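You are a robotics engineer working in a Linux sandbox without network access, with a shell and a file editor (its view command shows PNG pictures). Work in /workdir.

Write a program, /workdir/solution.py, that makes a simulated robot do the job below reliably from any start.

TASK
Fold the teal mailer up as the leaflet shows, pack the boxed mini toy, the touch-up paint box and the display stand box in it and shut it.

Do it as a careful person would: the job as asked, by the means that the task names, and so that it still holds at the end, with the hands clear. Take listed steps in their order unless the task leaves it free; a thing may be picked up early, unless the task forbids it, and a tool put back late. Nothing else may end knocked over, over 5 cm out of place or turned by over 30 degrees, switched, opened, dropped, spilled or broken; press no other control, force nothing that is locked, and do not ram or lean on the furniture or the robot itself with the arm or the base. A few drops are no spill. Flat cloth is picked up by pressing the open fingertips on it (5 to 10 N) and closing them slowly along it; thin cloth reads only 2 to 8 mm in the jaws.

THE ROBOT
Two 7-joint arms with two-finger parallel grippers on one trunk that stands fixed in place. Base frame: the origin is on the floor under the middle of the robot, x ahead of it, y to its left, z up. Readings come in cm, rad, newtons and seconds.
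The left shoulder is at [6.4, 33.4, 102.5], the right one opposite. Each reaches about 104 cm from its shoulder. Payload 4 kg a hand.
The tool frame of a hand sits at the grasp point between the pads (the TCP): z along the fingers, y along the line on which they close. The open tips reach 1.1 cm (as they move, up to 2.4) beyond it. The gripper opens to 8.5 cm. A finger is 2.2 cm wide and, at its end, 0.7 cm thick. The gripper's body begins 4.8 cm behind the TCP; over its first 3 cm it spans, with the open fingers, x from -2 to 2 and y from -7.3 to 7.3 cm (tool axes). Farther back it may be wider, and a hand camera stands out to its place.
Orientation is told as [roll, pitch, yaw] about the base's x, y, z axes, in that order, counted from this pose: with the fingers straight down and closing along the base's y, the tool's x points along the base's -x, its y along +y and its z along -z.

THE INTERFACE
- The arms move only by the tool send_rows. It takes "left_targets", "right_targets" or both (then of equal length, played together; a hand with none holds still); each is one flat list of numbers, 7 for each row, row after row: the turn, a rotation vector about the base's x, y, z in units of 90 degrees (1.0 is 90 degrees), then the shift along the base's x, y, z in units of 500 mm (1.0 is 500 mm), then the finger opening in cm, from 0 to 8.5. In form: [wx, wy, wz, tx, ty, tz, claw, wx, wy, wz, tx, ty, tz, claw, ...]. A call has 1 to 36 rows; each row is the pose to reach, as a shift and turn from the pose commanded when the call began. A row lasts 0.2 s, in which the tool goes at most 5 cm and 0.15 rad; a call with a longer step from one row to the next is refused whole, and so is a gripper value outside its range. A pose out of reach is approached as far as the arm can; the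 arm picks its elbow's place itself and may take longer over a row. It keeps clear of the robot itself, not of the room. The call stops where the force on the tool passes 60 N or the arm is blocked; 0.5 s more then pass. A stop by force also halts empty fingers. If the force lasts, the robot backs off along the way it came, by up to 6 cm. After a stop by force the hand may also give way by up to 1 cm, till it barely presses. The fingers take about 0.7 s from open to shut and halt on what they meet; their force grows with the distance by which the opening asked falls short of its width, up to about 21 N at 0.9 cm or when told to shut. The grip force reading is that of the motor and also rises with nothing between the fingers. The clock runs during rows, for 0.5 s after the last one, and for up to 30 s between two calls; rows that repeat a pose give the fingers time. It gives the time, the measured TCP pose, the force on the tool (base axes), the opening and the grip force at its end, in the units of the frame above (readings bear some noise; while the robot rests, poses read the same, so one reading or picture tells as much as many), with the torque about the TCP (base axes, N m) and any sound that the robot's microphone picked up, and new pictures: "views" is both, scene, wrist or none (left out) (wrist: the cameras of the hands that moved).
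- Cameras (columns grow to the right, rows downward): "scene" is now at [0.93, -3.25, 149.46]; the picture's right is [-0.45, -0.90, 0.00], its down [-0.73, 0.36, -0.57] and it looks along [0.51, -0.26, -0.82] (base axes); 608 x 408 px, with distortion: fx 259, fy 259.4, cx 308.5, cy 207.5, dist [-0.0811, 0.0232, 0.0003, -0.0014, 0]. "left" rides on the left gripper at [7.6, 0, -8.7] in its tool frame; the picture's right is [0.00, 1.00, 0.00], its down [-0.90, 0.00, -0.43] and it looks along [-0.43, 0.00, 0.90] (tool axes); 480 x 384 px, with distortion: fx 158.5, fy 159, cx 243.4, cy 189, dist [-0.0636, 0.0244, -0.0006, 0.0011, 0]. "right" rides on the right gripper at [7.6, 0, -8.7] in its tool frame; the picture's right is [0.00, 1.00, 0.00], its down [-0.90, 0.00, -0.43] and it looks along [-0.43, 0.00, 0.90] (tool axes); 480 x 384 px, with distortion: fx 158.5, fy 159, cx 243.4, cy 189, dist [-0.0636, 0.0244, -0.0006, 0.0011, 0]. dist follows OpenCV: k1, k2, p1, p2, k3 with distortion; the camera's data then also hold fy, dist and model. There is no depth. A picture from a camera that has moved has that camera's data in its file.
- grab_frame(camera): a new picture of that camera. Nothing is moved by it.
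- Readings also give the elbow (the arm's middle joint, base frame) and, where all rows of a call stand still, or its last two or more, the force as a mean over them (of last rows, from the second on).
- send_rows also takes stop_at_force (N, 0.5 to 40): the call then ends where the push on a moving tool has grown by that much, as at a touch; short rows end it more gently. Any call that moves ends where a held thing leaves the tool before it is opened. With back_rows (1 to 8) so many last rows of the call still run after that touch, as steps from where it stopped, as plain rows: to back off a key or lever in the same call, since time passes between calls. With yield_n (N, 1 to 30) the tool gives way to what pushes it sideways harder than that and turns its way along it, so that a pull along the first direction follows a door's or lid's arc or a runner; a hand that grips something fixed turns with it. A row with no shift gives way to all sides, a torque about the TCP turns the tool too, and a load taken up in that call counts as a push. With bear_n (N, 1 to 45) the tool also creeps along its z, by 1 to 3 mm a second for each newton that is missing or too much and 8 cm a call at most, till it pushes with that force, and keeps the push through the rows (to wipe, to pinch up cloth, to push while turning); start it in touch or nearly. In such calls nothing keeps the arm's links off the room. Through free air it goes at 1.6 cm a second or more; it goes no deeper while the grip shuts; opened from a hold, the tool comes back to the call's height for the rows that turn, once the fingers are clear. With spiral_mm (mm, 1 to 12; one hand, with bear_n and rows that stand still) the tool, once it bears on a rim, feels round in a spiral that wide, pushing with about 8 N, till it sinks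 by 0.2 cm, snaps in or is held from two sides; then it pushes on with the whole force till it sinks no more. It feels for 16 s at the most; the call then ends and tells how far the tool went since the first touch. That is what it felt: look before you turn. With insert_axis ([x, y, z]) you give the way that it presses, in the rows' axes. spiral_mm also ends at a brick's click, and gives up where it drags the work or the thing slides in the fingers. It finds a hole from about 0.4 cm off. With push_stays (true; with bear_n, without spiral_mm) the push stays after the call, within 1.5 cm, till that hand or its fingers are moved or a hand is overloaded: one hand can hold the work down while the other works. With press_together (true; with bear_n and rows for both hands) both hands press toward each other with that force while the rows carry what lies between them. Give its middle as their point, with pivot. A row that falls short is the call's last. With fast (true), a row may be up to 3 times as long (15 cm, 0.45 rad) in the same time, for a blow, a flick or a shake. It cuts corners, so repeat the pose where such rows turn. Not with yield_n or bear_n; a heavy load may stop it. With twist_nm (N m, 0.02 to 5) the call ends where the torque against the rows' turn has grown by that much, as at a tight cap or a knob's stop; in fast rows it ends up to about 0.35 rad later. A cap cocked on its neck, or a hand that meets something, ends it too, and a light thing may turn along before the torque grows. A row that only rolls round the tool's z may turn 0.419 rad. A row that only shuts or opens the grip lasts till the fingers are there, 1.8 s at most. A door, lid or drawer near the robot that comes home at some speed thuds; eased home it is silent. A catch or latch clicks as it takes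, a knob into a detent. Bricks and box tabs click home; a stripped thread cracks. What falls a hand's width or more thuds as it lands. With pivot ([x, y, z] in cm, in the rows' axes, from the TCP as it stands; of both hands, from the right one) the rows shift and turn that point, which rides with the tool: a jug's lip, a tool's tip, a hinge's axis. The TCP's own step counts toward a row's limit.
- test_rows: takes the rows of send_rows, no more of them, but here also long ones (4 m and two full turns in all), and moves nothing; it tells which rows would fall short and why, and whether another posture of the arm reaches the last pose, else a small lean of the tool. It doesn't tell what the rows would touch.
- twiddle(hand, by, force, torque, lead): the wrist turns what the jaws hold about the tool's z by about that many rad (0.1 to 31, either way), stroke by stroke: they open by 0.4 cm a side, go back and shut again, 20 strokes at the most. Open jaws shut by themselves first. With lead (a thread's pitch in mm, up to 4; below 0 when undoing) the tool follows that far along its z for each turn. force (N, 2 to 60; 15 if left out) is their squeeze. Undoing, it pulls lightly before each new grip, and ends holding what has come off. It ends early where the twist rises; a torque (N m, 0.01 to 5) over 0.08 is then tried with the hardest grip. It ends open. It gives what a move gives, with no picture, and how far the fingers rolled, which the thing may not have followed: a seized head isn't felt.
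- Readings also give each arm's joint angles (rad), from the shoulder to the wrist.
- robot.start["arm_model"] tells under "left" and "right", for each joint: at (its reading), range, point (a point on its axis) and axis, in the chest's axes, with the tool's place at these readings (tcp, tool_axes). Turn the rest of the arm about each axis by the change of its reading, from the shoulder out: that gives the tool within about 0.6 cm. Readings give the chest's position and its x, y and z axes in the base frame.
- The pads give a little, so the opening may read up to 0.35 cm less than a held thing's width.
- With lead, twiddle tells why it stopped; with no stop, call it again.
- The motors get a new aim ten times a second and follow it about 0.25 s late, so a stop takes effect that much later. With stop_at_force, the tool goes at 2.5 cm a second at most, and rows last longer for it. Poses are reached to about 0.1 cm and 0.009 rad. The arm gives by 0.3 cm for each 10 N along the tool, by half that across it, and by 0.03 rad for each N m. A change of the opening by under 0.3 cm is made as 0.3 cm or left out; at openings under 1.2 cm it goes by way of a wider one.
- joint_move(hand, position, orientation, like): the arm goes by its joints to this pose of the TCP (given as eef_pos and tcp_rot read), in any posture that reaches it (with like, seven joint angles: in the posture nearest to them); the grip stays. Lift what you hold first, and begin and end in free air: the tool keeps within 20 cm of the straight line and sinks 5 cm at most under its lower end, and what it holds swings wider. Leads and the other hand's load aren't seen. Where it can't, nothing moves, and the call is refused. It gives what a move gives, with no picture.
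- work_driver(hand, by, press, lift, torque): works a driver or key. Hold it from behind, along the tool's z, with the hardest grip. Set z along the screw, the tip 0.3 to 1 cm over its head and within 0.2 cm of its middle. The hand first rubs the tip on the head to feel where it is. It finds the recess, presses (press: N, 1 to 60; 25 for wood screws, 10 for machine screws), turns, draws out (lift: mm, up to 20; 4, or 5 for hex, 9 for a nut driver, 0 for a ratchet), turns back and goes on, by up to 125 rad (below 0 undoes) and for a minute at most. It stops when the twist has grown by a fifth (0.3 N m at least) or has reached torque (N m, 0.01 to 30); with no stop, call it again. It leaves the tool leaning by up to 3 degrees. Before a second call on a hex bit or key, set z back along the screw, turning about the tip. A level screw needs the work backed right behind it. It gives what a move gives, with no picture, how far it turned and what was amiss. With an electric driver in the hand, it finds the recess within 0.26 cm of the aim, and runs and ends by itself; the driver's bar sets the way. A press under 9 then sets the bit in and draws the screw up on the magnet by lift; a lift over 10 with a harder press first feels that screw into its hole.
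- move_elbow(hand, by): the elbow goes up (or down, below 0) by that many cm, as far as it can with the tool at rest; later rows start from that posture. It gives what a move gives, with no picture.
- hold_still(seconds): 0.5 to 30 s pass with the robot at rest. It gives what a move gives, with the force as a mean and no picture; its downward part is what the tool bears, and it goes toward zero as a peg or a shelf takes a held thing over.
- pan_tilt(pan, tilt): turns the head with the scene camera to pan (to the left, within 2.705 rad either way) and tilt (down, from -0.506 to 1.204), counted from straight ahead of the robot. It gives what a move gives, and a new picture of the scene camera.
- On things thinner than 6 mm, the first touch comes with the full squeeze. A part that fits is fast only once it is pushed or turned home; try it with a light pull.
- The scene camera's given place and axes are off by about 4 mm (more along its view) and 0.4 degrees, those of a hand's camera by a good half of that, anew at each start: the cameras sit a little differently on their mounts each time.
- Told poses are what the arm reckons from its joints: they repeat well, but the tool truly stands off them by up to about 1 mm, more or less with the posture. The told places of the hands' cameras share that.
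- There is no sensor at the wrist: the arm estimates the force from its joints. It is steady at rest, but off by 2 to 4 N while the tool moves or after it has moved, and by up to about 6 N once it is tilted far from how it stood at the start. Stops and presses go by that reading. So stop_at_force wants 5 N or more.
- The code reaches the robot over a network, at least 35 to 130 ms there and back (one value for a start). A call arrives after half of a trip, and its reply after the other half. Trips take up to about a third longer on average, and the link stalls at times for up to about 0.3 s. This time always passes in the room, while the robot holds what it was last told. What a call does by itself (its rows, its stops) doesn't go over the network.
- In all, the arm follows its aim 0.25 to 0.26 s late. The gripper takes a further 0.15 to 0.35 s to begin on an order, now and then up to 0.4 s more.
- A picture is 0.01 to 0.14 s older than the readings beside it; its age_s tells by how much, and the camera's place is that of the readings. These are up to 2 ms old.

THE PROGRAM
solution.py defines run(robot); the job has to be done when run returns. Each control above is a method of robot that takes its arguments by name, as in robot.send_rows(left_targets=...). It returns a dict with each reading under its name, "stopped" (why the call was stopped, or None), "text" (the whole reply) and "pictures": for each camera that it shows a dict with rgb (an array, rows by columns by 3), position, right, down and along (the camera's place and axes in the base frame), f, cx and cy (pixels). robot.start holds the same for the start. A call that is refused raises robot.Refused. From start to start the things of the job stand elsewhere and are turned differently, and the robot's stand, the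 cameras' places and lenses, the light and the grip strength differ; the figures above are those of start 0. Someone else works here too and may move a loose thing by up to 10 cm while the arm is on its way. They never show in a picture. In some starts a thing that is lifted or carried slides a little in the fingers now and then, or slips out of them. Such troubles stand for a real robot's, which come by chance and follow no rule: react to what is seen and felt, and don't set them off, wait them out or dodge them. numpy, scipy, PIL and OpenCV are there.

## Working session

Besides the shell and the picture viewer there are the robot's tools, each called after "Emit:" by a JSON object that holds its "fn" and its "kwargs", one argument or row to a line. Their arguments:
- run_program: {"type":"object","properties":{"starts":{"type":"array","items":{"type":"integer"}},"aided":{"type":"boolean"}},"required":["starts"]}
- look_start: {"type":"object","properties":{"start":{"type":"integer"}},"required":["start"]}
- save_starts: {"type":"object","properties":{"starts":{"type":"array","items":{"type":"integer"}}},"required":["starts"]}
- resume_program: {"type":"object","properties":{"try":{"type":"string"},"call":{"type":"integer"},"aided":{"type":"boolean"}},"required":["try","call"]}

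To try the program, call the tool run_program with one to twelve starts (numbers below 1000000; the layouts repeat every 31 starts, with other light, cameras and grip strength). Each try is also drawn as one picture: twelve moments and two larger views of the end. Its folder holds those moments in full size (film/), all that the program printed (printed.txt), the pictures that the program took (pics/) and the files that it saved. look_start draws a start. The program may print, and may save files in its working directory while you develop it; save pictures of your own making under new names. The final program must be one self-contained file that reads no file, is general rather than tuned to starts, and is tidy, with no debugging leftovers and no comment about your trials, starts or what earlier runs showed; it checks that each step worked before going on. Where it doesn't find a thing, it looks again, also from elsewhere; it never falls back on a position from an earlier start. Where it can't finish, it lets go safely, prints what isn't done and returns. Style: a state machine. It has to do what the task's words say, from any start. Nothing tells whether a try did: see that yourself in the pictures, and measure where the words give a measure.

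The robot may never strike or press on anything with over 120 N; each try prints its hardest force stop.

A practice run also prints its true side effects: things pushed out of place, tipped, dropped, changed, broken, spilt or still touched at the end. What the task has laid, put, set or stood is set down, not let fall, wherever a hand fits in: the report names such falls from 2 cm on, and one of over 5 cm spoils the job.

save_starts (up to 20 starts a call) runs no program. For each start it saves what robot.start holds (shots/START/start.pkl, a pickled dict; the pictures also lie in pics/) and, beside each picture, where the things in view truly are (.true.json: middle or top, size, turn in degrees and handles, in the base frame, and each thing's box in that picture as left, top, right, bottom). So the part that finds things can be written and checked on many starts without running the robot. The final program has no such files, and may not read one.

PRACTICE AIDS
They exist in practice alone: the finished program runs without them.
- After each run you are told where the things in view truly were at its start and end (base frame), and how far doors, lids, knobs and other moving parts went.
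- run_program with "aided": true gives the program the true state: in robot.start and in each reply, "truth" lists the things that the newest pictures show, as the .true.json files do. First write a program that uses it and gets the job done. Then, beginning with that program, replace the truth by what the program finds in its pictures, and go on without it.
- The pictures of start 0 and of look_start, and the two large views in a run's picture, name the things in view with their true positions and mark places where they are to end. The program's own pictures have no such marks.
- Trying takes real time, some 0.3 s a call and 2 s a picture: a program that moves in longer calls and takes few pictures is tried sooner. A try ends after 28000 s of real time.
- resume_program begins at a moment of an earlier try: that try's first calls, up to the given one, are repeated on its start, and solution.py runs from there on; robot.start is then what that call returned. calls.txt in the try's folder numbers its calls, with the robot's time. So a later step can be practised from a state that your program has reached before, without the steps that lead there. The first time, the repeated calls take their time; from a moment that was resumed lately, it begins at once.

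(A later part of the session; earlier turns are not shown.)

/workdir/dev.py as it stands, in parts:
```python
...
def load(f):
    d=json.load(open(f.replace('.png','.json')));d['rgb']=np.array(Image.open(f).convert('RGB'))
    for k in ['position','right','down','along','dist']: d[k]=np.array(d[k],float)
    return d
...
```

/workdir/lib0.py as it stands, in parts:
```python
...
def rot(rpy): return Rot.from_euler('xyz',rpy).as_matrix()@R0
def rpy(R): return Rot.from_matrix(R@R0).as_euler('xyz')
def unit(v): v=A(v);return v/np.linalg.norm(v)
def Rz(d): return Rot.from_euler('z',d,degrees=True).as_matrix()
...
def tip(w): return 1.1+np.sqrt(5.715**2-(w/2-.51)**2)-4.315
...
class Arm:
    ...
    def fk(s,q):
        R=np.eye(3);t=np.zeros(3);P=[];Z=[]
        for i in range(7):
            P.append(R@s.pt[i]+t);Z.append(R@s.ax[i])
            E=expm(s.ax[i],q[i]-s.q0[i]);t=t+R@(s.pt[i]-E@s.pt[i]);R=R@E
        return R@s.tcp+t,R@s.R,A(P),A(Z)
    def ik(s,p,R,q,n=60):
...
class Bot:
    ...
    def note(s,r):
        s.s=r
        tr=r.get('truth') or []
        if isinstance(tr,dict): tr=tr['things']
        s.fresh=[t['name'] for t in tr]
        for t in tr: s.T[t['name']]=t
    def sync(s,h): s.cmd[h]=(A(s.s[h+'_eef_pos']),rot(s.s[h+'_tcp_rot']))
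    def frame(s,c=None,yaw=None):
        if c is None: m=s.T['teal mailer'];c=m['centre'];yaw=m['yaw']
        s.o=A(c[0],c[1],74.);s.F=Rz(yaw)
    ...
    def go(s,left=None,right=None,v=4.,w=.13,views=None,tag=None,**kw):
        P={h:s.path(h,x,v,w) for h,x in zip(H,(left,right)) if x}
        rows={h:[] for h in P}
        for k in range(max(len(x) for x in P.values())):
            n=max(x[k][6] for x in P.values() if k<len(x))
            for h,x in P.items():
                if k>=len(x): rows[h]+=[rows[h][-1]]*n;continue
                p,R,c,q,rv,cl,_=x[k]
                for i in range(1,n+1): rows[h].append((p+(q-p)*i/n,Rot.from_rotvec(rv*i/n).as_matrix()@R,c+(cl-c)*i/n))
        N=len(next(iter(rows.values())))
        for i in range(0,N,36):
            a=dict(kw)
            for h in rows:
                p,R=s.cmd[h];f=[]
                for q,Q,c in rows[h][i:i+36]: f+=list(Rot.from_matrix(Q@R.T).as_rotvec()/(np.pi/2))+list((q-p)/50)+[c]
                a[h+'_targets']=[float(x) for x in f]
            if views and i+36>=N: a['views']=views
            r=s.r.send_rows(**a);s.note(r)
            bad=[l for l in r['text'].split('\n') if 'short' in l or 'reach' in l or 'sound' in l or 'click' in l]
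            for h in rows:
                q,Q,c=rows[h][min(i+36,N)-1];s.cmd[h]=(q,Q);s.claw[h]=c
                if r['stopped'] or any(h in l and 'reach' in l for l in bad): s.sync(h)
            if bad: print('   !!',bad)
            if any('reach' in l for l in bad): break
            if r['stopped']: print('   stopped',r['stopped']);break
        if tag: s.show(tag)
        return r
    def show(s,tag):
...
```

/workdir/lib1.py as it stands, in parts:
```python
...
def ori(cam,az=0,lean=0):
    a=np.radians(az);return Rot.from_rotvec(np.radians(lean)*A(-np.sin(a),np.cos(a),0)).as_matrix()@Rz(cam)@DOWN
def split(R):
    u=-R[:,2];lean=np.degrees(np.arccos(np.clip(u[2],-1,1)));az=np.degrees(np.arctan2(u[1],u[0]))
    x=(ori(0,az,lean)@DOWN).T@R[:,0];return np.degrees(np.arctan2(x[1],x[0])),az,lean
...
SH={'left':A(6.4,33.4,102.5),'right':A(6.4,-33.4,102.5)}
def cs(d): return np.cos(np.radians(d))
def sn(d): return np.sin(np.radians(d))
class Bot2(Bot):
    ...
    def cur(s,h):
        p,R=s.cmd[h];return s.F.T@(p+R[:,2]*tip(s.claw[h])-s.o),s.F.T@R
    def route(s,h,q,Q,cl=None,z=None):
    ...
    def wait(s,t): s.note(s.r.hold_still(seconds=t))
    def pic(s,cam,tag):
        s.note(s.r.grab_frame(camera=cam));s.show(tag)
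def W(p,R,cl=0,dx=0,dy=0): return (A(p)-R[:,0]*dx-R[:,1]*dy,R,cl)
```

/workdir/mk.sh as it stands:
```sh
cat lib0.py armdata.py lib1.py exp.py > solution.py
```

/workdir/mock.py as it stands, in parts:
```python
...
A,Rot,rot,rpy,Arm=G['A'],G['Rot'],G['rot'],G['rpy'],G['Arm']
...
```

View /workdir/tmp/a.png

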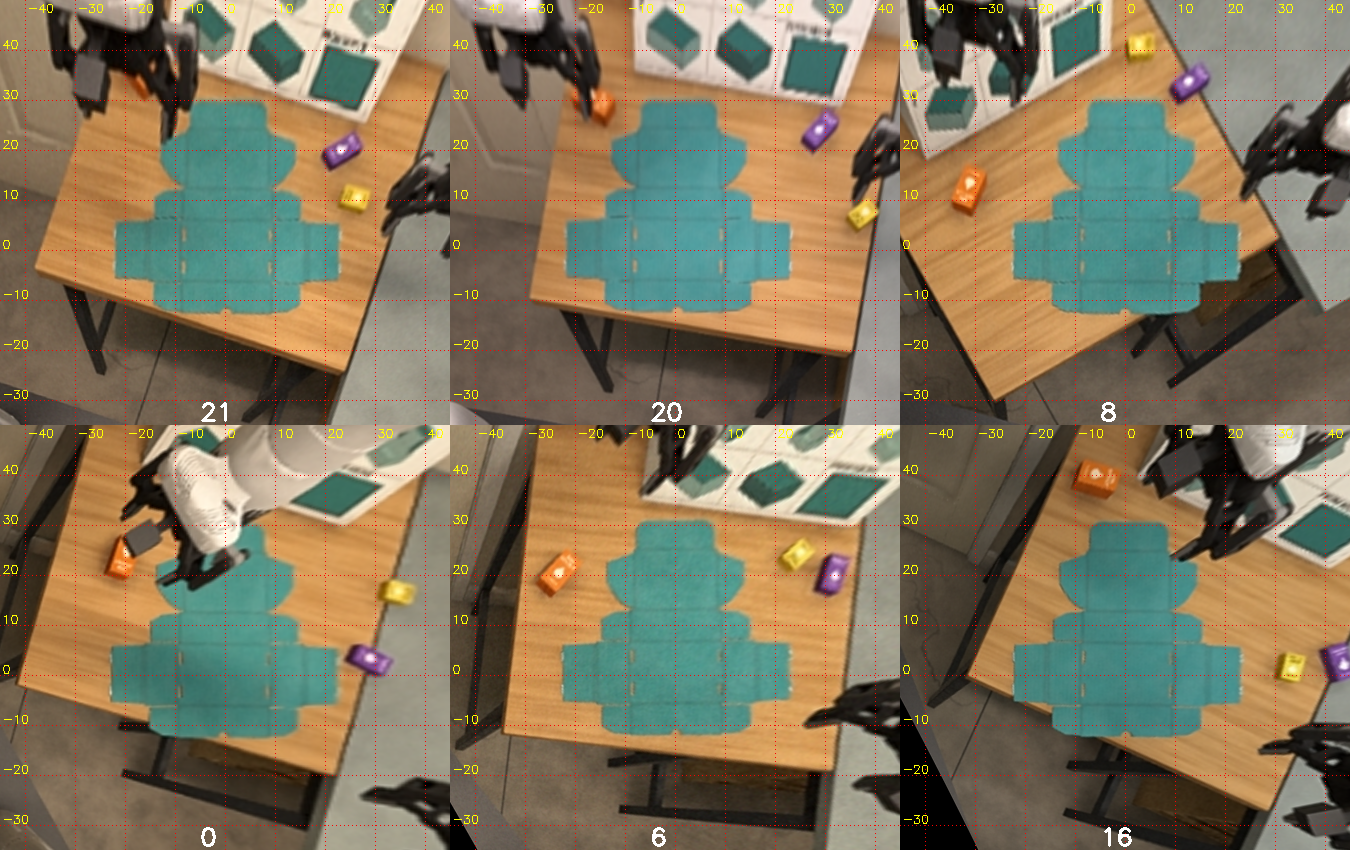

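```bash
cd /workdir && cat > ops.py <<'E'
HAND={1:'right',-1:'left'}
def mo(s,cam,az=0,lean=0):
    return ori(cam,az,lean) if s>0 else ori(180-cam,180-az,lean)
def mv(b,h,wps,**k): return b.go(**{h:wps},**k)
def to(b,h,w,z=None,**k): return b.go(**{h:b.route(h,*w,z)},**k)
def low(R):
    return -1.1*np.sign(R[2,0]) if abs(R[2,0])>.05 else 0
def hold(b,h,x,y,R,depth=1.6,z=12,tag='hold'):
    to(b,h,W((x,y,.8),R,0,low(R)),z)
    d=b.F.T@(SH[h]-b.o)-A(x,y,0);d=unit(d*A(1,1,0))
    mv(b,h,[W(A(x,y,.25-depth)+d*depth*.2,R,0,low(R))],v=.5,tag=tag)
def up(b,h,z):
    p,R=b.cur(h);mv(b,h,[(A(p[0],p[1],z),R,None)])
def look(b,tag):
    b.pic('scene',tag)
    if 'teal mailer' not in b.fresh: b.pic('left',tag)
    if 'teal mailer' not in b.fresh: b.pic('right',tag)
    b.frame()
def drag(b,s,d):
    h=HAND[-s];R=mo(-s,180,0,35)
    hold(b,h,-s*4,3.5,R,.6)
    p,_=b.cur(h);mv(b,h,[(p+A(d[0],d[1],0),R,0)],v=.8);up(b,h,3);look(b,'dragged')
def front(b,s):
    h=HAND[s];hold(b,HAND[-s],-s*5,3.7,mo(-s,180,0,35),1.7,3)
    Q=ori(90,-90,35)
    def P(r,a,x): return W((s*x,-6.15-r*cs(a)-.13*sn(a),.13+r*sn(a)-.13*cs(a)),Q,0,1.1)
    to(b,h,W((s*5,-14,-1.9),Q,0,1.1),8)
    mv(b,h,[P(5.5,-20,5),P(5.3,-5,5),P(5.2,5,5)],v=.8,tag='5',views='wrist')
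    mv(b,h,[P(5.1,20,5),P(5,45,5.5),P(5,70,6.5)],v=1,tag='70',views='wrist')
    mv(b,h,[P(5,a,7) for a in (90,115,130,143)],v=1.5,tag='143',views='wrist')
    b.wait(6)
    mv(b,h,[P(5,a,7) for a in (125,105,85,65)]+[P(9,60,7)],v=2);up(b,HAND[-s],12);look(b,'front done')
def back(b,s):
    h=HAND[s];g=HAND[-s]
    to(b,g,W((-s*5,-12,16),mo(-s,90,-60,25)))
    hold(b,g,s*2,0,mo(-s,110,-60,22),1.7,16)
    n=A(s*.33,.94,0);e=A(s*10.6,22.65,0);V=mo(s,np.degrees(np.arctan2(.94,.33)))
    def S(a,o):
        q=e-n*o;r=q[1]-6.15
        return W((q[0],6.15+r*cs(a),r*sn(a)-.03+min(a,5)*.03),V,0,-1.1)
    w=S(0,-.8);to(b,h,(w[0]+A(0,0,1),V,0),16);mv(b,h,[w],v=1)
    mv(b,h,[S(0,.65)],v=.8,tag='push')
    for a in (8,16,28,40): mv(b,h,[S(a-4,.65),S(a,.65)],v=1.2,tag=f'up{a}',views='wrist')
    b.wait(2);mv(b,h,[S(40,-1.5)],v=1.5,tag='rel',views='wrist')
    Q=mo(s,180,0,45)
    def P(a,x=11.7,r=13.5): return W((s*x,6.15+r*cs(a)+.9*sn(a),r*sn(a)-.3*cs(a)),Q,0,1.1)
    p,_=b.cur(h);mv(b,h,[(A(s*18,p[1],p[2]),V,0)])
    to(b,h,P(9,16));mv(b,h,[P(a) for a in (9,20,35,50,65,80,95)],v=2.5,tag='95',views='wrist')
    b.wait(2);mv(b,h,[P(a) for a in (80,65,50,35)]+[P(35,17)],v=3,tag='rel',views='wrist')
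    up(b,g,16);look(b,'back1')
    hold(b,g,-s*20.5,0,mo(-s,90,-80,25),1.6,16)
    def T(a,l): return W((s*3,6.15+21.7*cs(a)+.2*sn(a),21.7*sn(a)-.2*cs(a)),ori(90,-90,l),0,-1.1)
    w=T(35,5);to(b,h,w,26)
    mv(b,h,[T(a,min(20,a/5)) for a in (45,60,75,90,105,120,135,147)],v=3,tag='147',views='both')
    b.wait(6);mv(b,h,[T(a,min(20,a/5)) for a in (135,120,105,90,75,62)],v=3);up(b,h,30);up(b,g,12);look(b,'back done')
E
cat > exp.py <<'E'
def run(robot):
    b=Bot2(robot);b.frame()
    drag(b,1,A(-.29,-.96)*9.5)
    front(b,1)
    back(b,-1)
E
echo 'cat lib0.py armdata.py lib1.py ops.py exp.py > solution.py' > mk.sh
sed -i "s/^G\['Bot'\].show=.*/G['Bot'].show=lambda s,t:None/" mock.py; sh mk.sh && python3 mock.py 21
```

```text
MOCK call 16 left row 21 ['err 0.005'] [ 0.19  1.26  0.45  0.03 -0.45  1.85 -0.83]
MOCK call 31 left row 17 ['err 0.113'] [ 0.21  1.17  0.32  0.03 -0.42  1.88 -0.29]
```

Emit:
{"fn": "run_program", "kwargs": {
  "starts": [21],
  "aided": true
}}

```text
start 21: the program crashed; ended at 11 s after 5 calls; force stops 0; side effects: none; picture: runs/023_start21/film.png
truly, at the start (base frame, cm): teal mailer middle [55.5, 1.6, 74.1], turned -72.0 degrees; boxed mini toy middle [82.6, 28.8, 75.3], turned -33.0 degrees; teal mailer inside top [55.9, 1.7, 74.3], turned -72.0 degrees; touch-up paint box middle [80.9, -13.9, 74.9], turned -131.0 degrees; display stand box middle [72.6, -19.1, 74.8], turned 2.0 degrees; teal mailer right front ear middle [50.4, -12.4, 74.1], turned to -0.0 degrees (shut 90.0, open 0.0); teal mailer right inner wall middle [61.4, -16.9, 74.1], turned to 0.0 degrees (shut 90.0, open 0.0); teal mailer right wall top middle [60.4, -13.6, 74.1], turned to 0.0 degrees (shut 90.0, open 0.0); teal mailer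 right outer wall middle [59.3, -10.3, 74.1], turned to 0.0 degrees (shut 90.0, open 0.0); teal mailer front wall middle [46.7, -1.2, 74.1], turned to 0.0 degrees (shut 90.0, open 0.0); teal mailer left front ear middle [43.2, 10.0, 74.1], turned to -0.0 degrees (shut 90.0, open 0.0); teal mailer left inner wall middle [49.6, 20.1, 74.1], turned to 0.0 degrees (shut 90.0, open 0.0); teal mailer right back ear middle [67.8, -6.8, 74.1], turned to 0.0 degrees (shut 90.0, open 0.0); teal mailer left wall top middle [50.6, 16.8, 74.1], turned to 0.0 degrees (shut 90.0, open 0.0); teal mailer left outer wall middle [51.7, 13.5, 74.1], turned to 0.0 degrees (shut 90.0, open 0.0); teal mailer left back ear middle [60.7, 15.6, 74.1], turned to 0.0 degrees (shut 90.0, open 0.0)
truly, at the end (base frame, cm): teal mailer middle [48.2, 1.2, 74.2], turned -69.0 degrees; boxed mini toy middle [82.6, 28.8, 75.3], turned -33.0 degrees; teal mailer inside top [48.5, 1.4, 74.3], turned -69.0 degrees; touch-up paint box middle [80.9, -13.9, 74.9], turned -131.0 degrees; display stand box middle [72.6, -19.1, 74.8], turned 2.0 degrees; teal mailer left outer wall middle [43.6, 12.9, 74.2], turned to -0.0 degrees (shut 90.0, open 0.0); teal mailer back wall middle [56.8, 4.6, 74.2], turned to 0.0 degrees (shut 90.0, open 0.0); teal mailer left back ear middle [52.4, 15.5, 74.2], turned to 0.0 degrees (shut 90.0, open 0.0); teal mailer left wall top middle [42.3, 16.1, 74.2], turned to 0.0 degrees (shut 90.0, open 0.0); teal mailer front wall middle [39.5, -2.2, 74.2], turned to 0.0 degrees (shut 90.0, open 0.0); teal mailer left front ear middle [35.3, 8.8, 74.2], turned to 0.0 degrees (shut 90.0, open 0.0); teal mailer left inner wall middle [41.1, 19.3, 74.2], turned to 0.0 degrees (shut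 90.0, open 0.0); teal mailer lid middle [65.3, 8.0, 74.2], turned to -0.0 degrees (shut 90.0, open 0.0); teal mailer left lid wing middle [61.6, 17.8, 74.2], turned to 0.0 degrees (shut 90.0, open 0.0); teal mailer right outer wall middle [52.7, -10.4, 74.2], turned to 0.0 degrees (shut 90.0, open 0.0); teal mailer right back ear middle [61.0, -6.3, 74.2], turned to 0.0 degrees (shut 90.0, open 0.0)
truly, parts that move: teal mailer right front ear turns from 90 (shut) to 0 (open) degrees: -0 at the start, -0 to -0 on the way, -0 at the end; teal mailer right inner wall turns from 90 (shut) to 0 (open) degrees: 0 at the start, 0 to 0 on the way, 0 at the end; teal mailer right wall top turns from 90 (shut) to 0 (open) degrees: 0 at the start, 0 to 0 on the way, 0 at the end; teal mailer right outer wall turns from 90 (shut) to 0 (open) degrees: 0 at the start, 0 to 0 on the way, 0 at the end; teal mailer front wall turns from 90 (shut) to 0 (open) degrees: 0 at the start, 0 to 0 on the way, 0 at the end; teal mailer left front ear turns from 90 (shut) to 0 (open) degrees: -0 at the start, -0 to -0 on the way, 0 at the end; teal mailer left inner wall turns from 90 (shut) to 0 (open) degrees: 0 at the start, 0 to 0 on the way, 0 at the end; teal mailer right back ear turns from 90 (shut) to 0 (open) degrees: 0 at the start, 0 to 0 on the way, 0 at the end
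[6.6] hold: l(-3.12 3.38 0.81)F(-3 -2 10)w0.0 r(21.74 -13.83 23.08)F(-0 -0 0)w8.5   | M[0.  0.  0.1] yaw-72.0 t0
Traceback (most recent call last):
  File "solution.py", line 214, in run
    drag(b,1,A(-.29,-.96)*9.5)
    ~~~~^^^^^^^^^^^^^^^^^^^^^^
  File "solution.py", line 178, in drag
    p,_=b.cur(h);mv(b,h,[(p+A(d[0],d[1],0),R,0)],v=.8);up(b,h,3);look(b,'dragged')
                                                                 ~~~~^^^^^^^^^^^^^
  File "solution.py", line 171, in look
    b.pic('scene',tag)
    ~~~~~^^^^^^^^^^^^^
  File "solution.py", line 155, in pic
    s.note(s.r.grab_frame(camera=cam));s.show(tag)
                                       ~~~~~~^^^^^
  File "solution.py", line 96, in show
    r=s.s;o=f"[{r['time_s']}] {tag}: "
                ~^^^^^^^^^^
KeyError: 'time_s'
```

```bash
cd /workdir && sed -i 's/^        s.s=r$/        s.s={**s.s,**r}/' lib0.py && sh mk.sh
```

```text
(no output)
```

Emit:
{"fn": "run_program", "kwargs": {
  "starts": [21],
  "aided": true
}}

```text
start 21: the program ran to its end; ended at 108 s after 43 calls; force stops 2, the hardest at 73 N; side effects: none; picture: runs/024_start21/film.png
truly, at the start (base frame, cm): teal mailer middle [55.5, 1.6, 74.1], turned -72.0 degrees; boxed mini toy middle [82.6, 28.8, 75.3], turned -33.0 degrees; teal mailer inside top [55.9, 1.7, 74.3], turned -72.0 degrees; touch-up paint box middle [80.9, -13.9, 74.9], turned -131.0 degrees; display stand box middle [72.6, -19.1, 74.8], turned 2.0 degrees; teal mailer right front ear middle [50.4, -12.4, 74.1], turned to -0.0 degrees (shut 90.0, open 0.0); teal mailer right inner wall middle [61.4, -16.9, 74.1], turned to 0.0 degrees (shut 90.0, open 0.0); teal mailer right wall top middle [60.4, -13.6, 74.1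], turned to 0.0 degrees (shut 90.0, open 0.0); teal mailer right outer wall middle [59.3, -10.3, 74.1], turned to 0.0 degrees (shut 90.0, open 0.0); teal mailer front wall middle [46.7, -1.2, 74.1], turned to 0.0 degrees (shut 90.0, open 0.0); teal mailer left front ear middle [43.2, 10.0, 74.1], turned to -0.0 degrees (shut 90.0, open 0.0); teal mailer left inner wall middle [49.6, 20.1, 74.1], turned to 0.0 degrees (shut 90.0, open 0.0); teal mailer right back ear middle [67.8, -6.8, 74.1], turned to 0.0 degrees (shut 90.0, open 0.0); teal mailer left wall top middle [50.6, 16.8, 74.1], turned to 0.0 degrees (shut 90.0, open 0.0); teal mailer left outer wall middle [51.7, 13.5, 74.1], turned to 0.0 degrees (shut 90.0, open 0.0); teal mailer left back ear middle [60.7, 15.6, 74.1], turned to 0.0 degrees (shut 90.0, open 0.0)
truly, at the end (base frame, cm): teal mailer middle [48.0, 1.1, 74.2], turned -67.0 degrees; boxed mini toy middle [82.6, 28.8, 75.3], turned -33.0 degrees; teal mailer inside top [48.4, 1.3, 74.3], turned -67.0 degrees; touch-up paint box middle [80.9, -13.9, 74.9], turned -131.0 degrees; display stand box middle [72.6, -19.1, 74.8], turned 2.0 degrees; teal mailer right inner wall middle [55.5, -16.8, 74.2], turned to 0.0 degrees (shut 90.0, open 0.0); teal mailer right wall top middle [54.2, -13.6, 74.2], turned to -0.0 degrees (shut 90.0, open 0.0); teal mailer right outer wall middle [52.8, -10.4, 74.2], turned to -0.0 degrees (shut 90.0, open 0.0); teal mailer right front ear middle [44.1, -13.2, 74.2], turned to 0.0 degrees (shut 90.0, open 0.0); teal mailer right back ear middle [61.0, -6.2, 74.2], turned to 0.0 degrees (shut 90.0, open 0.0); teal mailer right lid wing middle [68.9, -1.6, 76.0], turned to 0.0 degrees (shut 90.0, open 0.0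); teal mailer front wall middle [39.5, -2.4, 74.2], turned to 0.0 degrees (shut 90.0, open 0.0); teal mailer back wall middle [56.6, 4.7, 74.2], turned to -0.0 degrees (shut 90.0, open 0.0); teal mailer tuck flap middle [72.5, 11.3, 78.6], turned to 0.1 degrees (shut 90.0, open 0.0); teal mailer lid middle [64.8, 8.1, 75.9], turned to 17.4 degrees (shut 90.0, open 0.0); teal mailer left lid wing middle [60.8, 17.8, 76.1], turned to 2.7 degrees (shut 90.0, open 0.0)
truly, parts that move: teal mailer right front ear turns from 90 (shut) to 0 (open) degrees: -0 at the start, -0 to -0 on the way, 0 at the end; teal mailer right inner wall turns from 90 (shut) to 0 (open) degrees: 0 at the start, 0 to 0 on the way, 0 at the end; teal mailer right wall top turns from 90 (shut) to 0 (open) degrees: 0 at the start, 0 to 0 on the way, -0 at the end; teal mailer right outer wall turns from 90 (shut) to 0 (open) degrees: 0 at the start, 0 to 0.1 on the way, -0 at the end; teal mailer front wall turns from 90 (shut) to 0 (open) degrees: 0 at the start, 0 to 0 on the way, 0 at the end; teal mailer left front ear turns from 90 (shut) to 0 (open) degrees: -0 at the start, -0 to -0 on the way, 0 at the end; teal mailer left inner wall turns from 90 (shut) to 0 (open) degrees: 0 at the start, 0 to 0 on the way, -0 at the end; teal mailer right back ear turns from 90 (shut) to 0 (open) degrees: 0 at the start, 0 to 0 on the way, 0 at the end
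 arm can: row 4 (row 4: joint 4 at its end (1 is at the shoulder); short by 0.8 cm and 0.017 rad)']
[23.6] 5: l(-4.18 3.61 0.78)F(-6 -1 34)w0.0 r(5.63 -13.84 6.61)F(1 -1 -0)w0.0   | M[0.  0.  0.1] yaw-69.0 t0
[26.6] 70: l(-4.18 3.61 0.78)F(-6 -1 33)w0.0 r(6.55 -8.87 4.21)F(0 0 -1)w0.0   | M[0.  0.  0.1] yaw-69.0 t0
[28.5] 143: l(-4.17 3.61 0.78)F(-6 -1 34)w0.0 r(7.10 -3.11 2.63)F(1 -0 -0)w0.0   | M[0.  0.  0.1] yaw-69.0 t0
[38.9] front done: l(-4.33 3.50 12.03)F(-1 1 -0)w0.0 r(7.03 -11.67 7.21)F(0 -1 -0)w0.0   | M[-0.1 -0.1  0.2] yaw-69.0 t0
   stopped stopped in row 8 (right hand): the force on the tool passed its limit at 63 N (the readings are from after the stop) (hand on the other arm); the commanded pose is now the measured one
[48.8] hold: l(-4.77 2.76 8.92)F(-2 1 1)w0.0 r(-2.38 0.91 0.59)F(-0 -2 27)w0.0   | M[0.  0.  0.1] yaw-69.0 t0
[56.6] push: l(-11.50 23.80 -0.18)F(-12 5 43)w0.0 r(-2.37 0.90 0.59)F(-0 -1 26)w0.0   | M[0.  0.  0.1] yaw-69.0 t0
[57.9] up8: l(-11.54 23.52 -0.15)F(-4 16 7)w0.0 r(-2.33 0.78 0.57)F(1 -5 28)w0.0   | M[ 0.1 -0.   0.1] yaw-68.0 t0
[58.9] up16: l(-11.82 23.00 1.68)F(-5 16 2)w0.0 r(-2.27 0.61 0.56)F(2 -8 28)w0.0  BW=2 LLW=3 LID=6 | M[ 0.1 -0.3  0.1] yaw-67.0 t0
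[60.1] up28: l(-11.76 21.74 5.07)F(-6 15 5)w0.0 r(-2.27 0.60 0.56)F(2 -8 28)w0.0  LLW=10 LID=28 | M[ 0.1 -0.3  0.1] yaw-67.0 t0
[61.4] up40: l(-11.65 19.49 7.83)F(-8 11 7)w0.0 r(-2.27 0.60 0.56)F(2 -8 28)w0.0  LLW=15 LID=46 | M[ 0.1 -0.3  0.1] yaw-67.0 t0
[65.0] rel: l(-11.81 20.06 8.62)F(-1 -1 0)w0.0 r(-2.27 0.60 0.56)F(2 -8 28)w0.0  LLW=3 LID=17 | M[ 0.1 -0.3  0.1] yaw-67.0 t0
   stopped stopped in row 2 (left hand): the force on the tool passed its limit at 73 N (the readings are from after the stop); the commanded pose is now the measured one
[72.9] 95: l(-17.29 19.07 0.71)F(0 3 6)w0.0 r(-2.26 0.69 0.64)F(0 -2 4)w0.0  LLW=3 | M[ 0.2 -0.2  0.1] yaw-67.0 t0
[78.9] rel: l(-17.66 17.65 6.58)F(-1 2 -0)w0.0 r(-2.33 0.82 0.61)F(0 -1 4)w0.0  LLW=3 | M[ 0.2 -0.1  0.1] yaw-67.0 t0
[80.7] back1: l(-17.70 17.67 6.55)F(-2 2 -0)w0.0 r(-2.31 0.70 17.56)F(1 -1 1)w0.0  LLW=3 LID=17 | M[ 0.2 -0.1  0.2] yaw-67.0 t0
[85.1] hold: l(-17.26 18.36 6.55)F(-2 2 -1)w0.0 r(20.41 0.79 0.70)F(0 0 1)w0.0  LLW=3 LID=17 | M[-0.  -0.1  0.2] yaw-67.0 t0
[95.2] 147: l(-3.02 -11.07 12.31)F(0 -1 0)w0.0 r(20.40 0.74 0.70)F(0 -0 1)w0.0   | M[-0.  -0.1  0.2] yaw-67.0 t0
[107.7] back done: l(-2.93 17.44 29.88)F(1 -2 2)w0.0 r(20.44 0.70 13.52)F(0 -0 -0)w0.0  LLW=3 LID=17 | M[-0.  -0.1  0.2] yaw-67.0 t0
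```

```bash
cd /workdir
cat > geo.py <<'E'
def rrect(x0,x1,y0,y1): return [(x0,y0),(x1,y0),(x1,y1),(x0,y1)]
# name: parent, hinge point, outward direction, outline (flat blank)
def panels():
    P={'base':(None,None,None,rrect(-9.3,9.3,-6.15,6.15)),
       'front':('base',(0,-6.15),(0,-1),rrect(-9,9,-12.4,-6.15)),
       'back':('base',(0,6.15),(0,1),rrect(-9,9,6.15,12.4)),
       'lid':('back',(0,12.4),(0,1),rrect(-8.2,8.2,12.4,24.3)),
       'flap':('lid',(0,24.3),(0,1),[(-7.7,24.3),(7.7,24.3),(7.7,28.5),(7.2,29.5),(6.2,29.9),(-6.2,29.9),(-7.2,29.5),(-7.7,28.5)])}
    for s,n in((-1,'L'),(1,'R')):
        m=lambda o:[(s*x,y) for x,y in o]
        for t,w in((-1,'front'),(1,'back')):
            P[w+'ear'+n]=(w,(s*9,0),(s,0),m([(9,t*6.45),(14.7,t*6.45),(14.7,t*10.75),(12,t*12.25),(9,t*12.25)]))
        P['outer'+n]=('base',(s*9.3,0),(s,0),m(rrect(9.3,15.65,-6.15,6.15)))
        P['top'+n]=('outer'+n,(s*15.65,0),(s,0),m(rrect(15.65,16.3,-5.9,5.9)))
        P['inner'+n]=('top'+n,(s*16.3,0),(s,0),m([(16.3,-5.8),(22.52,-5.6),(22.52,5.6),(16.3,5.8)]))
        P['wing'+n]=('lid',(s*8.2,0),(s,0),m([(8.2+d,12.4+t) for t,d in[(.1,0),(.7,1.7),(2,3.3),(3.7,4.6),(5.5,5.4),(9.2,5.4),(11.1,0)]]))
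    return P
PANELS=panels()
def pose_panels(ang):
    T={}
    for n,(par,p,d,o) in PANELS.items():
        if par is None:
            T[n]=(np.eye(3),np.zeros(3));continue
        R,t=T[par];p=A(p[0],p[1],.125);E=Rot.from_rotvec(np.radians(ang.get(n,0))*A(d[1],-d[0],0)).as_matrix()
        T[n]=(R@E,t+R@(p-E@p))
    return T
def _fill(o,st=.6):
    o=A(o);pts=[]
    for a,b in zip(o,np.roll(o,-1,0)):
        n=int(np.linalg.norm(b-a)/.4)+1;pts+=[a+(b-a)*i/n for i in range(n)]
    c=o.astype(np.float32)
    for x in np.arange(o[:,0].min(),o[:,0].max(),st):
        for y in np.arange(o[:,1].min(),o[:,1].max(),st):
            if cv2.pointPolygonTest(c,(float(x),float(y)),False)>0: pts.append((x,y))
    return np.c_[A(pts),np.full(len(pts),.125)]
FILL={n:_fill(v[3]) for n,v in PANELS.items()}
def card_points(ang):
    T=pose_panels(ang);return {n:FILL[n]@T[n][0].T+T[n][1] for n in T}
def hand_boxes(w):
    h=w/2;palm=7.2-1.3*(w/8.5)**2;B=[]
    for s in(-1,1):
        for nm,x,y0,y1,u0,u1 in[('tip',1.1,h,h+.7,0,.7),('fin',1.1,h,h+1.3,.7,4),('k1',2,h,min(7.3,h+3.3),4,5.6),('k2',2,h*.6,min(7.3,max(h+3.3,4.9)),5.6,7.2)]:
            B.append((nm,-x,x,min(s*y0,s*y1),max(s*y0,s*y1),u0,u1))
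    k=6.3+min(1,h/3)
    B+=[('palm',-2,2,-3.7,3.7,palm,9),('k3',-2,2,-k,k,7.2,11),('body',-3.75,3.75,-4.2,4.2,9,15),('block',-6,-3,-2.5,2.5,10,15),('cam',3,9.5,-2.3,2.3,10,14),('vis',0,8,-4.5,4.5,15,19.5),('wrist',-4.5,4.5,-4.5,4.5,15,33)]
    b=A([x[1:] for x in B]);lo=np.c_[b[:,0],b[:,2],-b[:,5]];hi=np.c_[b[:,1],b[:,3],-b[:,4]]
    return [x[0] for x in B],(lo+hi)/2,(hi-lo)/2
def hand_dist(p,R,w,pts):
    nm,c,e=hand_boxes(w);q=np.abs(((pts-p)@R)[:,None]-c)-e
    d=np.linalg.norm(np.maximum(q,0),axis=2)+np.minimum(q.max(2),0)
    return nm,d.min(0)
_G=A([(a,b,c) for a in(-1,0,1) for b in(-1,0,1) for c in(-1,-.5,0,.5,1)])
def hand_points(p,R,w):
    nm,c,e=hand_boxes(w);return (c[:,None]+e[:,None]*_G).reshape(-1,3)@R.T+p
def card_clear(p,R,w,ang,skip=('tip','fin')):
    out=[]
    for n,pts in card_points(ang).items():
        nm,d=hand_dist(p,R,w,pts);out+=[(x,a,n) for x,a in zip(d,nm) if a not in skip]
    P=hand_points(p,R,w).reshape(-1,len(_G),3);out+=[(x,a,'table') for x,a in zip(P[:,:,2].min(1),hand_boxes(w)[0]) if a not in skip and a!='tip']
    return min(out)
E
cat > mock.py <<'E'
import sys,pickle,json,numpy as np
src=open('solution.py').read();G={};exec(src,G);exec(open('geo.py').read(),G)
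globals().update({k:G[k] for k in 'A Rot rot rpy Arm tip hand_dist hand_points card_clear Rz'.split()})
def seg(a,b,n=10): return a+(b-a)*np.linspace(0,1,n)[:,None]
class Mock:
    class Refused(Exception): pass
    def __init__(s,n):
        st=pickle.load(open(f'shots/{n}/start.pkl','rb'));T={}
        for c in ['scene','left','right']:
            for t in json.load(open(f'shots/{n}/pics/000_{c}.true.json'))['things']: T[t['name']]=t
        s.T=T;st['truth']=list(T.values());s.start=st;s.s=dict(st);s.arm={h:Arm(st,h) for h in('left','right')};s.n=0;s.ang={};s.name=''
        s.cmd={h:(A(st[h+'_eef_pos']),rot(st[h+'_tcp_rot'])) for h in s.arm}
    def place(s,c,yaw): s.T['teal mailer']['centre']=list(c);s.T['teal mailer']['yaw']=yaw
    def set(s,h,p,R,q0):
        q,e=s.arm[h].ik(p,R,q0);s.cmd[h]=(p,R)
        w=[]
        if e>5e-3: w.append(f'err {e:.3f}')
        if np.abs(q-q0).max()>3: w.append('wrap')
        if np.abs(q[[0,2,4,6]]).max()>3.0: w.append('lim')
        s.s[h+'_joint angles']=list(q.round(3));s.s[h+'_eef_pos']=list(p);s.s[h+'_tcp_rot']=list(rpy(R));return w,q
    def hand(s,h):
        p,R=s.cmd[h];w=s.s[h+'_gripper_width'];return p+R[:,2]*tip(min(w,8.5)),R,w
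    def links(s,h):
        P=s.arm[h].fk(A(s.s[h+'_joint angles']))[2];return np.vstack([seg(P[1],P[3]),seg(P[3],P[5])])
    def gap(s):
        l,r=s.hand('left'),s.hand('right');a,b=s.links('left'),s.links('right')
        nm,d=hand_dist(*l,hand_points(*r))
        return min((d.min(),'hands '+nm[d.argmin()]),(hand_dist(*l,b)[1].min()-5.5,'lhand-rarm'),(hand_dist(*r,a)[1].min()-5.5,'rhand-larm'),(np.linalg.norm(a[:,None]-b,axis=2).min()-11,'arms'))
    def send_rows(s,**k):
        s.n+=1;c0=dict(s.cmd);told=set();g=(9,);cc=(9,)
        rows={h:A(k[h+'_targets']).reshape(-1,7) for h in s.arm if k.get(h+'_targets') is not None}
        m=s.T['teal mailer'];F=Rz(m['yaw']);o=A(m['centre'][0],m['centre'][1],74)
        for i in range(len(next(iter(rows.values())))):
            for h,r in rows.items():
                p,R=c0[h];x=r[i]
                w,q=s.set(h,p+x[3:6]*50,Rot.from_rotvec(x[:3]*np.pi/2).as_matrix()@R,A(s.s[h+'_joint angles']));s.s[h+'_gripper_width']=x[6]
                if w and h not in told: print('MOCK',s.name,'call',s.n,h,'row',i,w,q.round(2));told.add(h)
                if s.ang is not None and not s.moving:
                    p,R,w=s.hand(h);cc=min(cc,card_clear(F.T@(p-o),F.T@R,w,s.ang)+(h,i))
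            g=min(g,s.gap()+(i,))
        if g[0]<1.5: print('MOCK',s.name,'call',s.n,'gap %.1f'%g[0],g[1:])
        if cc[0]<.3 and cc[2]!='table': print('MOCK',s.name,'call',s.n,'card %.1f'%cc[0],cc[1:])
        return dict(s.s)
    moving=False
    def joint_move(s,hand,position,orientation,like=None):
        s.n+=1;w,q=s.set(hand,A(position),rot(orientation),A(like if like else s.s[hand+'_joint angles']))
        if w: print('MOCK jm',hand,w,q.round(2))
        return dict(s.s)
    def __getattr__(s,n): return lambda **k: dict(s.s)
G['Bot'].show=lambda s,t:None
G['MOCK']=True
G['run'](Mock(int(sys.argv[1])))
E
python3 - <<'E'
import re
s=open('/workdir/lib0.py').read()
s=s.replace("""                if r['stopped'] or any(h in l and 'reach' in l for l in bad): s.sync(h)
""","""                if any(h in l and 'reach' in l for l in bad): s.sync(h)
            if r['stopped']:
                print('   ',r['stopped'][:230])
                for h in (H if 'limit' in r['stopped'] else rows): s.sync(h)
""").replace("if r['stopped']: print('   stopped',r['stopped']);break","if r['stopped']: break")
open('/workdir/lib0.py','w').write(s)
E
cat >> lib1.py <<'E'
MOCK=False
def hint(b,name=None,moving=None,shift=None,**ang):
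    if not MOCK: return
    r=b.r
    if name: r.name=name
    if moving is not None: r.moving=moving
    r.ang.update(ang)
    if shift is not None:
        m=r.T['teal mailer'];r.place(A(m['centre'])+b.F@A(shift[0],shift[1],0),m['yaw']+shift[2])
E
cat > ops.py <<'E'
HAND={1:'right',-1:'left'}
def mo(s,cam,az=0,lean=0):
    return ori(cam,az,lean) if s>0 else ori(180-cam,180-az,lean)
def mv(b,h,wps,**k): return b.go(**{h:wps},**k)
def to(b,h,w,z=None,**k): return b.go(**{h:b.route(h,*w,z)},**k)
def low(R):
    return -1.1*np.sign(R[2,0]) if abs(R[2,0])>.05 else 0
def hold(b,h,x,y,R,depth=1.6,z=12,tag='hold',z0=.8):
    to(b,h,W((x,y,z0),R,0,low(R)),z)
    d=b.F.T@(SH[h]-b.o)-A(x,y,0);d=unit(d*A(1,1,0))
    mv(b,h,([W((x,y,.8),R,0,low(R))] if z0>.8 else [])+[W(A(x,y,.25-depth)+d*depth*.2,R,0,low(R))],v=.6,tag=tag)
def up(b,h,z,d=(0,0)):
    p,R=b.cur(h);mv(b,h,[(A(p[0],p[1],z),R,None)]+([(A(p[0]+d[0],p[1]+d[1],z),R,None)] if any(d) else []))
def look(b,tag):
    for c in('scene','left','right'):
        b.note(b.r.grab_frame(camera=c))
        if 'teal mailer' in b.fresh: break
    b.show(tag);b.frame()
def drag(b,s,d):
    h=HAND[-s];R=mo(-s,180,0,35);hint(b,'drag')
    hold(b,h,-s*4,3.5,R,.6)
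    p,_=b.cur(h);mv(b,h,[(p+A(d[0],d[1],0),R,0)],v=.8);hint(b,shift=(d[0]*.77,d[1]*.77,0));up(b,h,3);look(b,'dragged')
QF=ori(90,-90,25)
def swing(b,s):
    h=HAND[s];hint(b,'swing');hold(b,HAND[-s],-s*4,10.2,mo(-s,90,0,35),1.8,3)
    def P(a,r=17.3): return W((s*5,6.15-r*cs(a),.13+r*sn(a)),QF,0,1.1)
    to(b,h,W((s*5,-14,-2.8),QF,0,1.1),8);hint(b,moving=True)
    mv(b,h,[P(-9.5,17.6),P(-3,17.4),P(5)],v=1,tag='5',views='wrist')
    mv(b,h,[P(a,17) for a in(15,30,45,60,68)],v=2,tag='68',views='both')
    b.wait(4)
    mv(b,h,[P(a,17) for a in(60,45,30,15)]+[P(15,22)],v=3,tag='rel',views='both')
    up(b,HAND[-s],8);look(b,'swung');hint(b,moving=False,back=35)
def front(b,s):
    h=HAND[s];hint(b,'front');hold(b,HAND[-s],-s*5,3.5,mo(-s,180,0,40),1.7,8,z0=5)
    def P(r,a,x): return W((s*x,-6.15-r*cs(a)-.13*sn(a),.13+r*sn(a)-.13*cs(a)),QF,0,1.1)
    to(b,h,W((s*5,-14,-2.8),QF,0,1.1));hint(b,moving=True)
    mv(b,h,[P(5.9,-29,5),P(5.3,-10,5),P(5.2,5,5)],v=.8,tag='5',views='wrist')
    mv(b,h,[P(5.1,20,5),P(5,45,5.5),P(5,70,6.5)],v=1,tag='70',views='wrist')
    mv(b,h,[P(5,a,7) for a in (90,115,130,143)],v=1.5,tag='143',views='wrist')
    b.wait(6)
    mv(b,h,[P(5,a,7) for a in (125,105,85,65)]+[P(9,60,7)],v=2);hint(b,moving=False,front=85);up(b,HAND[-s],12,(-s*12,0));look(b,'front done')
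def back(b,s):
    h=HAND[s];g=HAND[-s];hint(b,'back')
    up(b,g,12,(-s*12,0))
    hold(b,g,-s*20,0,mo(-s,110,-50,30),1.8,12)
    Q=mo(s,180,0,28)
    def P(a,x=11.7,r=14): return W((s*x,6.15+r*cs(a)+.9*sn(a),r*sn(a)-.2*cs(a)),Q,0,1.1)
    to(b,h,P(22,17),18);hint(b,moving=True)
    mv(b,h,[P(a) for a in (22,35,50,65,80,95)],v=2.5,tag='95',views='wrist')
    mv(b,h,[P(a) for a in (110,125,135,145)],v=2.5,tag='145',views='both')
    b.wait(6);mv(b,h,[P(a) for a in (130,115,100,85,70)]+[P(70,18)],v=3,tag='rel',views='wrist')
    hint(b,moving=False,back=85);up(b,g,12);look(b,'back done')
E
cat > exp.py <<'E'
def run(robot):
    b=Bot2(robot);b.frame()
    drag(b,1,A(-.29,-.96)*9.5)
    swing(b,1)
    front(b,1)
    back(b,-1)
E
sh mk.sh && time python3 mock.py 21
```

```text
real	0m3.453s
user	0m3.105s
sys	0m0.285s
```

Emit:
{"fn": "run_program", "kwargs": {
  "starts": [21],
  "aided": true
}}

```text
start 21: the program ran to its end; ended at 91 s after 34 calls; force stops 0; side effects: none; picture: runs/025_start21/film.png
truly, at the start (base frame, cm): teal mailer middle [55.5, 1.6, 74.1], turned -72.0 degrees; boxed mini toy middle [82.6, 28.8, 75.3], turned -33.0 degrees; teal mailer inside top [55.9, 1.7, 74.3], turned -72.0 degrees; touch-up paint box middle [80.9, -13.9, 74.9], turned -131.0 degrees; display stand box middle [72.6, -19.1, 74.8], turned 2.0 degrees; teal mailer right front ear middle [50.4, -12.4, 74.1], turned to -0.0 degrees (shut 90.0, open 0.0); teal mailer right inner wall middle [61.4, -16.9, 74.1], turned to 0.0 degrees (shut 90.0, open 0.0); teal mailer right wall top middle [60.4, -13.6, 74.1], turned to 0.0 degrees (shut 90.0, open 0.0); teal mailer right outer wall middle [59.3, -10.3, 74.1], turned to 0.0 degrees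 (shut 90.0, open 0.0); teal mailer front wall middle [46.7, -1.2, 74.1], turned to 0.0 degrees (shut 90.0, open 0.0); teal mailer left front ear middle [43.2, 10.0, 74.1], turned to -0.0 degrees (shut 90.0, open 0.0); teal mailer left inner wall middle [49.6, 20.1, 74.1], turned to 0.0 degrees (shut 90.0, open 0.0); teal mailer right back ear middle [67.8, -6.8, 74.1], turned to 0.0 degrees (shut 90.0, open 0.0); teal mailer left wall top middle [50.6, 16.8, 74.1], turned to 0.0 degrees (shut 90.0, open 0.0); teal mailer left outer wall middle [51.7, 13.5, 74.1], turned to 0.0 degrees (shut 90.0, open 0.0); teal mailer left back ear middle [60.7, 15.6, 74.1], turned to 0.0 degrees (shut 90.0, open 0.0)
truly, at the end (base frame, cm): teal mailer middle [48.6, 1.3, 74.1], turned -62.0 degrees; boxed mini toy middle [82.6, 28.8, 75.3], turned -33.0 degrees; teal mailer inside top [48.9, 1.5, 74.3], turned -62.0 degrees; touch-up paint box middle [80.9, -13.9, 74.9], turned -131.0 degrees; display stand box middle [72.6, -19.1, 74.8], turned 2.0 degrees; teal mailer left lid wing middle [51.3, 14.7, 86.3], turned to 5.3 degrees (shut 90.0, open 0.0); teal mailer right lid wing middle [61.4, -3.8, 86.2], turned to 0.0 degrees (shut 90.0, open 0.0); teal mailer right inner wall middle [57.6, -15.8, 74.2], turned to 0.2 degrees (shut 90.0, open 0.0); teal mailer right wall top middle [56.0, -12.8, 74.2], turned to -0.2 degrees (shut 90.0, open 0.0); teal mailer left back ear middle [49.2, 15.0, 77.1], turned to -1.2 degrees (shut 90.0, open 0.0); teal mailer right front ear middle [48.1, -12.2, 77.1], turned to -0.5 degrees (shut 90.0, open 0.0); teal mailer right back ear middle [60.2, -5.8, 77.1], turned to -1.2 degrees (shut 90.0, open 0.0); teal mailer right outer wall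 middle [54.4, -9.7, 74.2], turned to 0.0 degrees (shut 90.0, open 0.0); teal mailer left inner wall middle [39.5, 18.5, 74.2], turned to 0.0 degrees (shut 90.0, open 0.0); teal mailer left wall top middle [41.1, 15.5, 74.2], turned to -0.0 degrees (shut 90.0, open 0.0); teal mailer left outer wall middle [42.7, 12.4, 74.2], turned to 0.0 degrees (shut 90.0, open 0.0)
truly, parts that move: teal mailer right front ear turns from 90 (shut) to 0 (open) degrees: -0 at the start, -0.5 to -0 on the way, -0.5 at the end; teal mailer right inner wall turns from 90 (shut) to 0 (open) degrees: 0 at the start, 0 to 1.5 on the way, 0.2 at the end; teal mailer right wall top turns from 90 (shut) to 0 (open) degrees: 0 at the start, -0.2 to 1.8 on the way, -0.2 at the end; teal mailer right outer wall turns from 90 (shut) to 0 (open) degrees: 0 at the start, 0 to 2.1 on the way, 0 at the end; teal mailer front wall turns from 90 (shut) to 0 (open) degrees: 0 at the start, 0 to 134.4 on the way, 78.3 at the end; teal mailer left front ear turns from 90 (shut) to 0 (open) degrees: -0 at the start, -0.5 to -0 on the way, -0.5 at the end; teal mailer left inner wall turns from 90 (shut) to 0 (open) degrees: 0 at the start, 0 to 0 on the way, 0 at the end; teal mailer right back ear turns from 90 (shut) to 0 (open) degrees: 0 at the start, -2.6 to 0 on the way, -1.2 at the end
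[6.4] hold: l(-3.08 3.46 0.81)F(-2 -1 9)w0.0 r(21.76 -13.84 23.08)F(0 0 0)w8.5   | M[0.  0.  0.1] yaw-72.0 t0
[10.3] dragged: l(-5.92 -5.75 3.03)F(0 1 1)w0.0 r(21.76 -13.82 23.07)F(-0 0 1)w8.5   | M[-1.9 -7.2  0.2] yaw-68.0 t0
[15.7] hold: l(-3.95 10.14 0.31)F(-4 -3 34)w0.0 r(23.13 -8.36 23.09)F(0 0 0)w8.5   | M[0.  0.1 0.2] yaw-68.0 t0
[24.9] 5: l(-3.94 10.15 0.31)F(-4 -3 34)w0.0 r(5.00 -12.15 1.20)F(0 -2 -1)w0.0  BW=10 FW=3 LOW=2 ROW=1 | M[0.  0.1 1.2] yaw-68.0 t10
[28.9] 68: l(-3.93 10.18 0.32)F(-3 -2 35)w0.0 r(4.97 -1.32 15.40)F(-0 -2 -1)w0.0  BW=66 FW=5 LOW=2 ROW=2 | M[0.  3.8 5.8] yaw-67.0 t66
[36.0] rel: l(-3.93 10.16 0.32)F(-3 -2 35)w0.0 r(5.01 -16.13 5.34)F(1 -1 0)w0.0  BW=31 FW=1 LOW=2 | M[0.1 0.9 3.4] yaw-68.0 t31
[37.2] swung: l(-4.31 9.92 8.04)F(-1 1 1)w0.0 r(5.04 -16.05 5.29)F(1 -1 0)w0.0  BW=31 FW=1 LOW=1 ROW=1 | M[-0.4  0.7  3.3] yaw-68.0 t31
[44.4] hold: l(-4.23 3.46 0.90)F(-2 0 36)w0.0 r(5.40 -16.77 5.31)F(1 -1 0)w0.0  BW=30 FW=1 | M[ 0.  -1.   0.1] yaw-68.0 t0
[49.2] 5: l(-4.24 3.56 1.04)F(-3 1 39)w0.0 r(5.10 -12.52 -0.10)F(1 -3 -4)w0.0  BW=30 FW=13 LOW=1 ROW=1 | M[ 0.1 -0.8  0.7] yaw-67.0 t6
[51.4] 70: l(-4.15 3.67 1.03)F(-2 2 38)w0.0 r(6.51 -9.21 4.16)F(-1 -3 -4)w0.0  BW=29 FW=61 LOW=1 ROW=1 | M[ 0.3 -0.6  0.6] yaw-66.0 t4
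[53.2] 143: l(-4.10 3.89 0.92)F(-0 4 34)w0.0 r(6.80 -3.26 3.02)F(-1 -3 3)w0.0  BW=29 FW=134 | M[0.7 0.1 0.1] yaw-62.0 t0
[64.3] front done: l(-16.43 3.28 11.99)F(-1 -1 2)w0.0 r(6.95 -11.76 7.41)F(0 -0 -0)w0.0  FW=78 LFE=-0 RFE=-0 | M[ 0.5 -0.2  0.2] yaw-62.0 t0
[70.2] hold: l(-16.45 5.17 12.03)F(-2 1 1)w0.0 r(19.70 0.82 0.70)F(-0 -8 32)w0.0  LFE=-0 RFE=-0 | M[0.  0.  0.2] yaw-62.0 t0
[76.0] 95: l(-12.68 5.79 13.46)F(0 4 1)w0.0 r(19.70 0.82 0.70)F(-0 -8 32)w0.0  LLW=12 LOW=-1 RBE=-1 RFE=-0 RIW=2 ROW=2 RWT=2 | M[0.  0.1 1.4] yaw-62.0 t5
[78.3] 145: l(-12.72 -4.80 7.75)F(0 3 4)w0.0 r(19.70 0.82 0.70)F(-0 -8 32)w0.0  LBE=-1 LFE=-0 LLW=16 RBE=-2 RFE=-0 | M[0.  0.  0.2] yaw-62.0 t0
[88.9] rel: l(-18.95 11.83 12.54)F(-0 -2 2)w0.0 r(19.71 0.83 0.70)F(-0 -8 32)w0.0  LBE=-1 LLW=5 RBE=-1 RFE=-0 | M[0.  0.  0.2] yaw-62.0 t0
[90.5] back done: l(-18.91 11.86 12.51)F(-0 -2 1)w0.0 r(19.64 0.53 12.04)F(1 -1 -0)w0.0  LBE=-1 LLW=5 RBE=-1 RFE=-0 | M[0.  0.  0.1] yaw-62.0 t0
```

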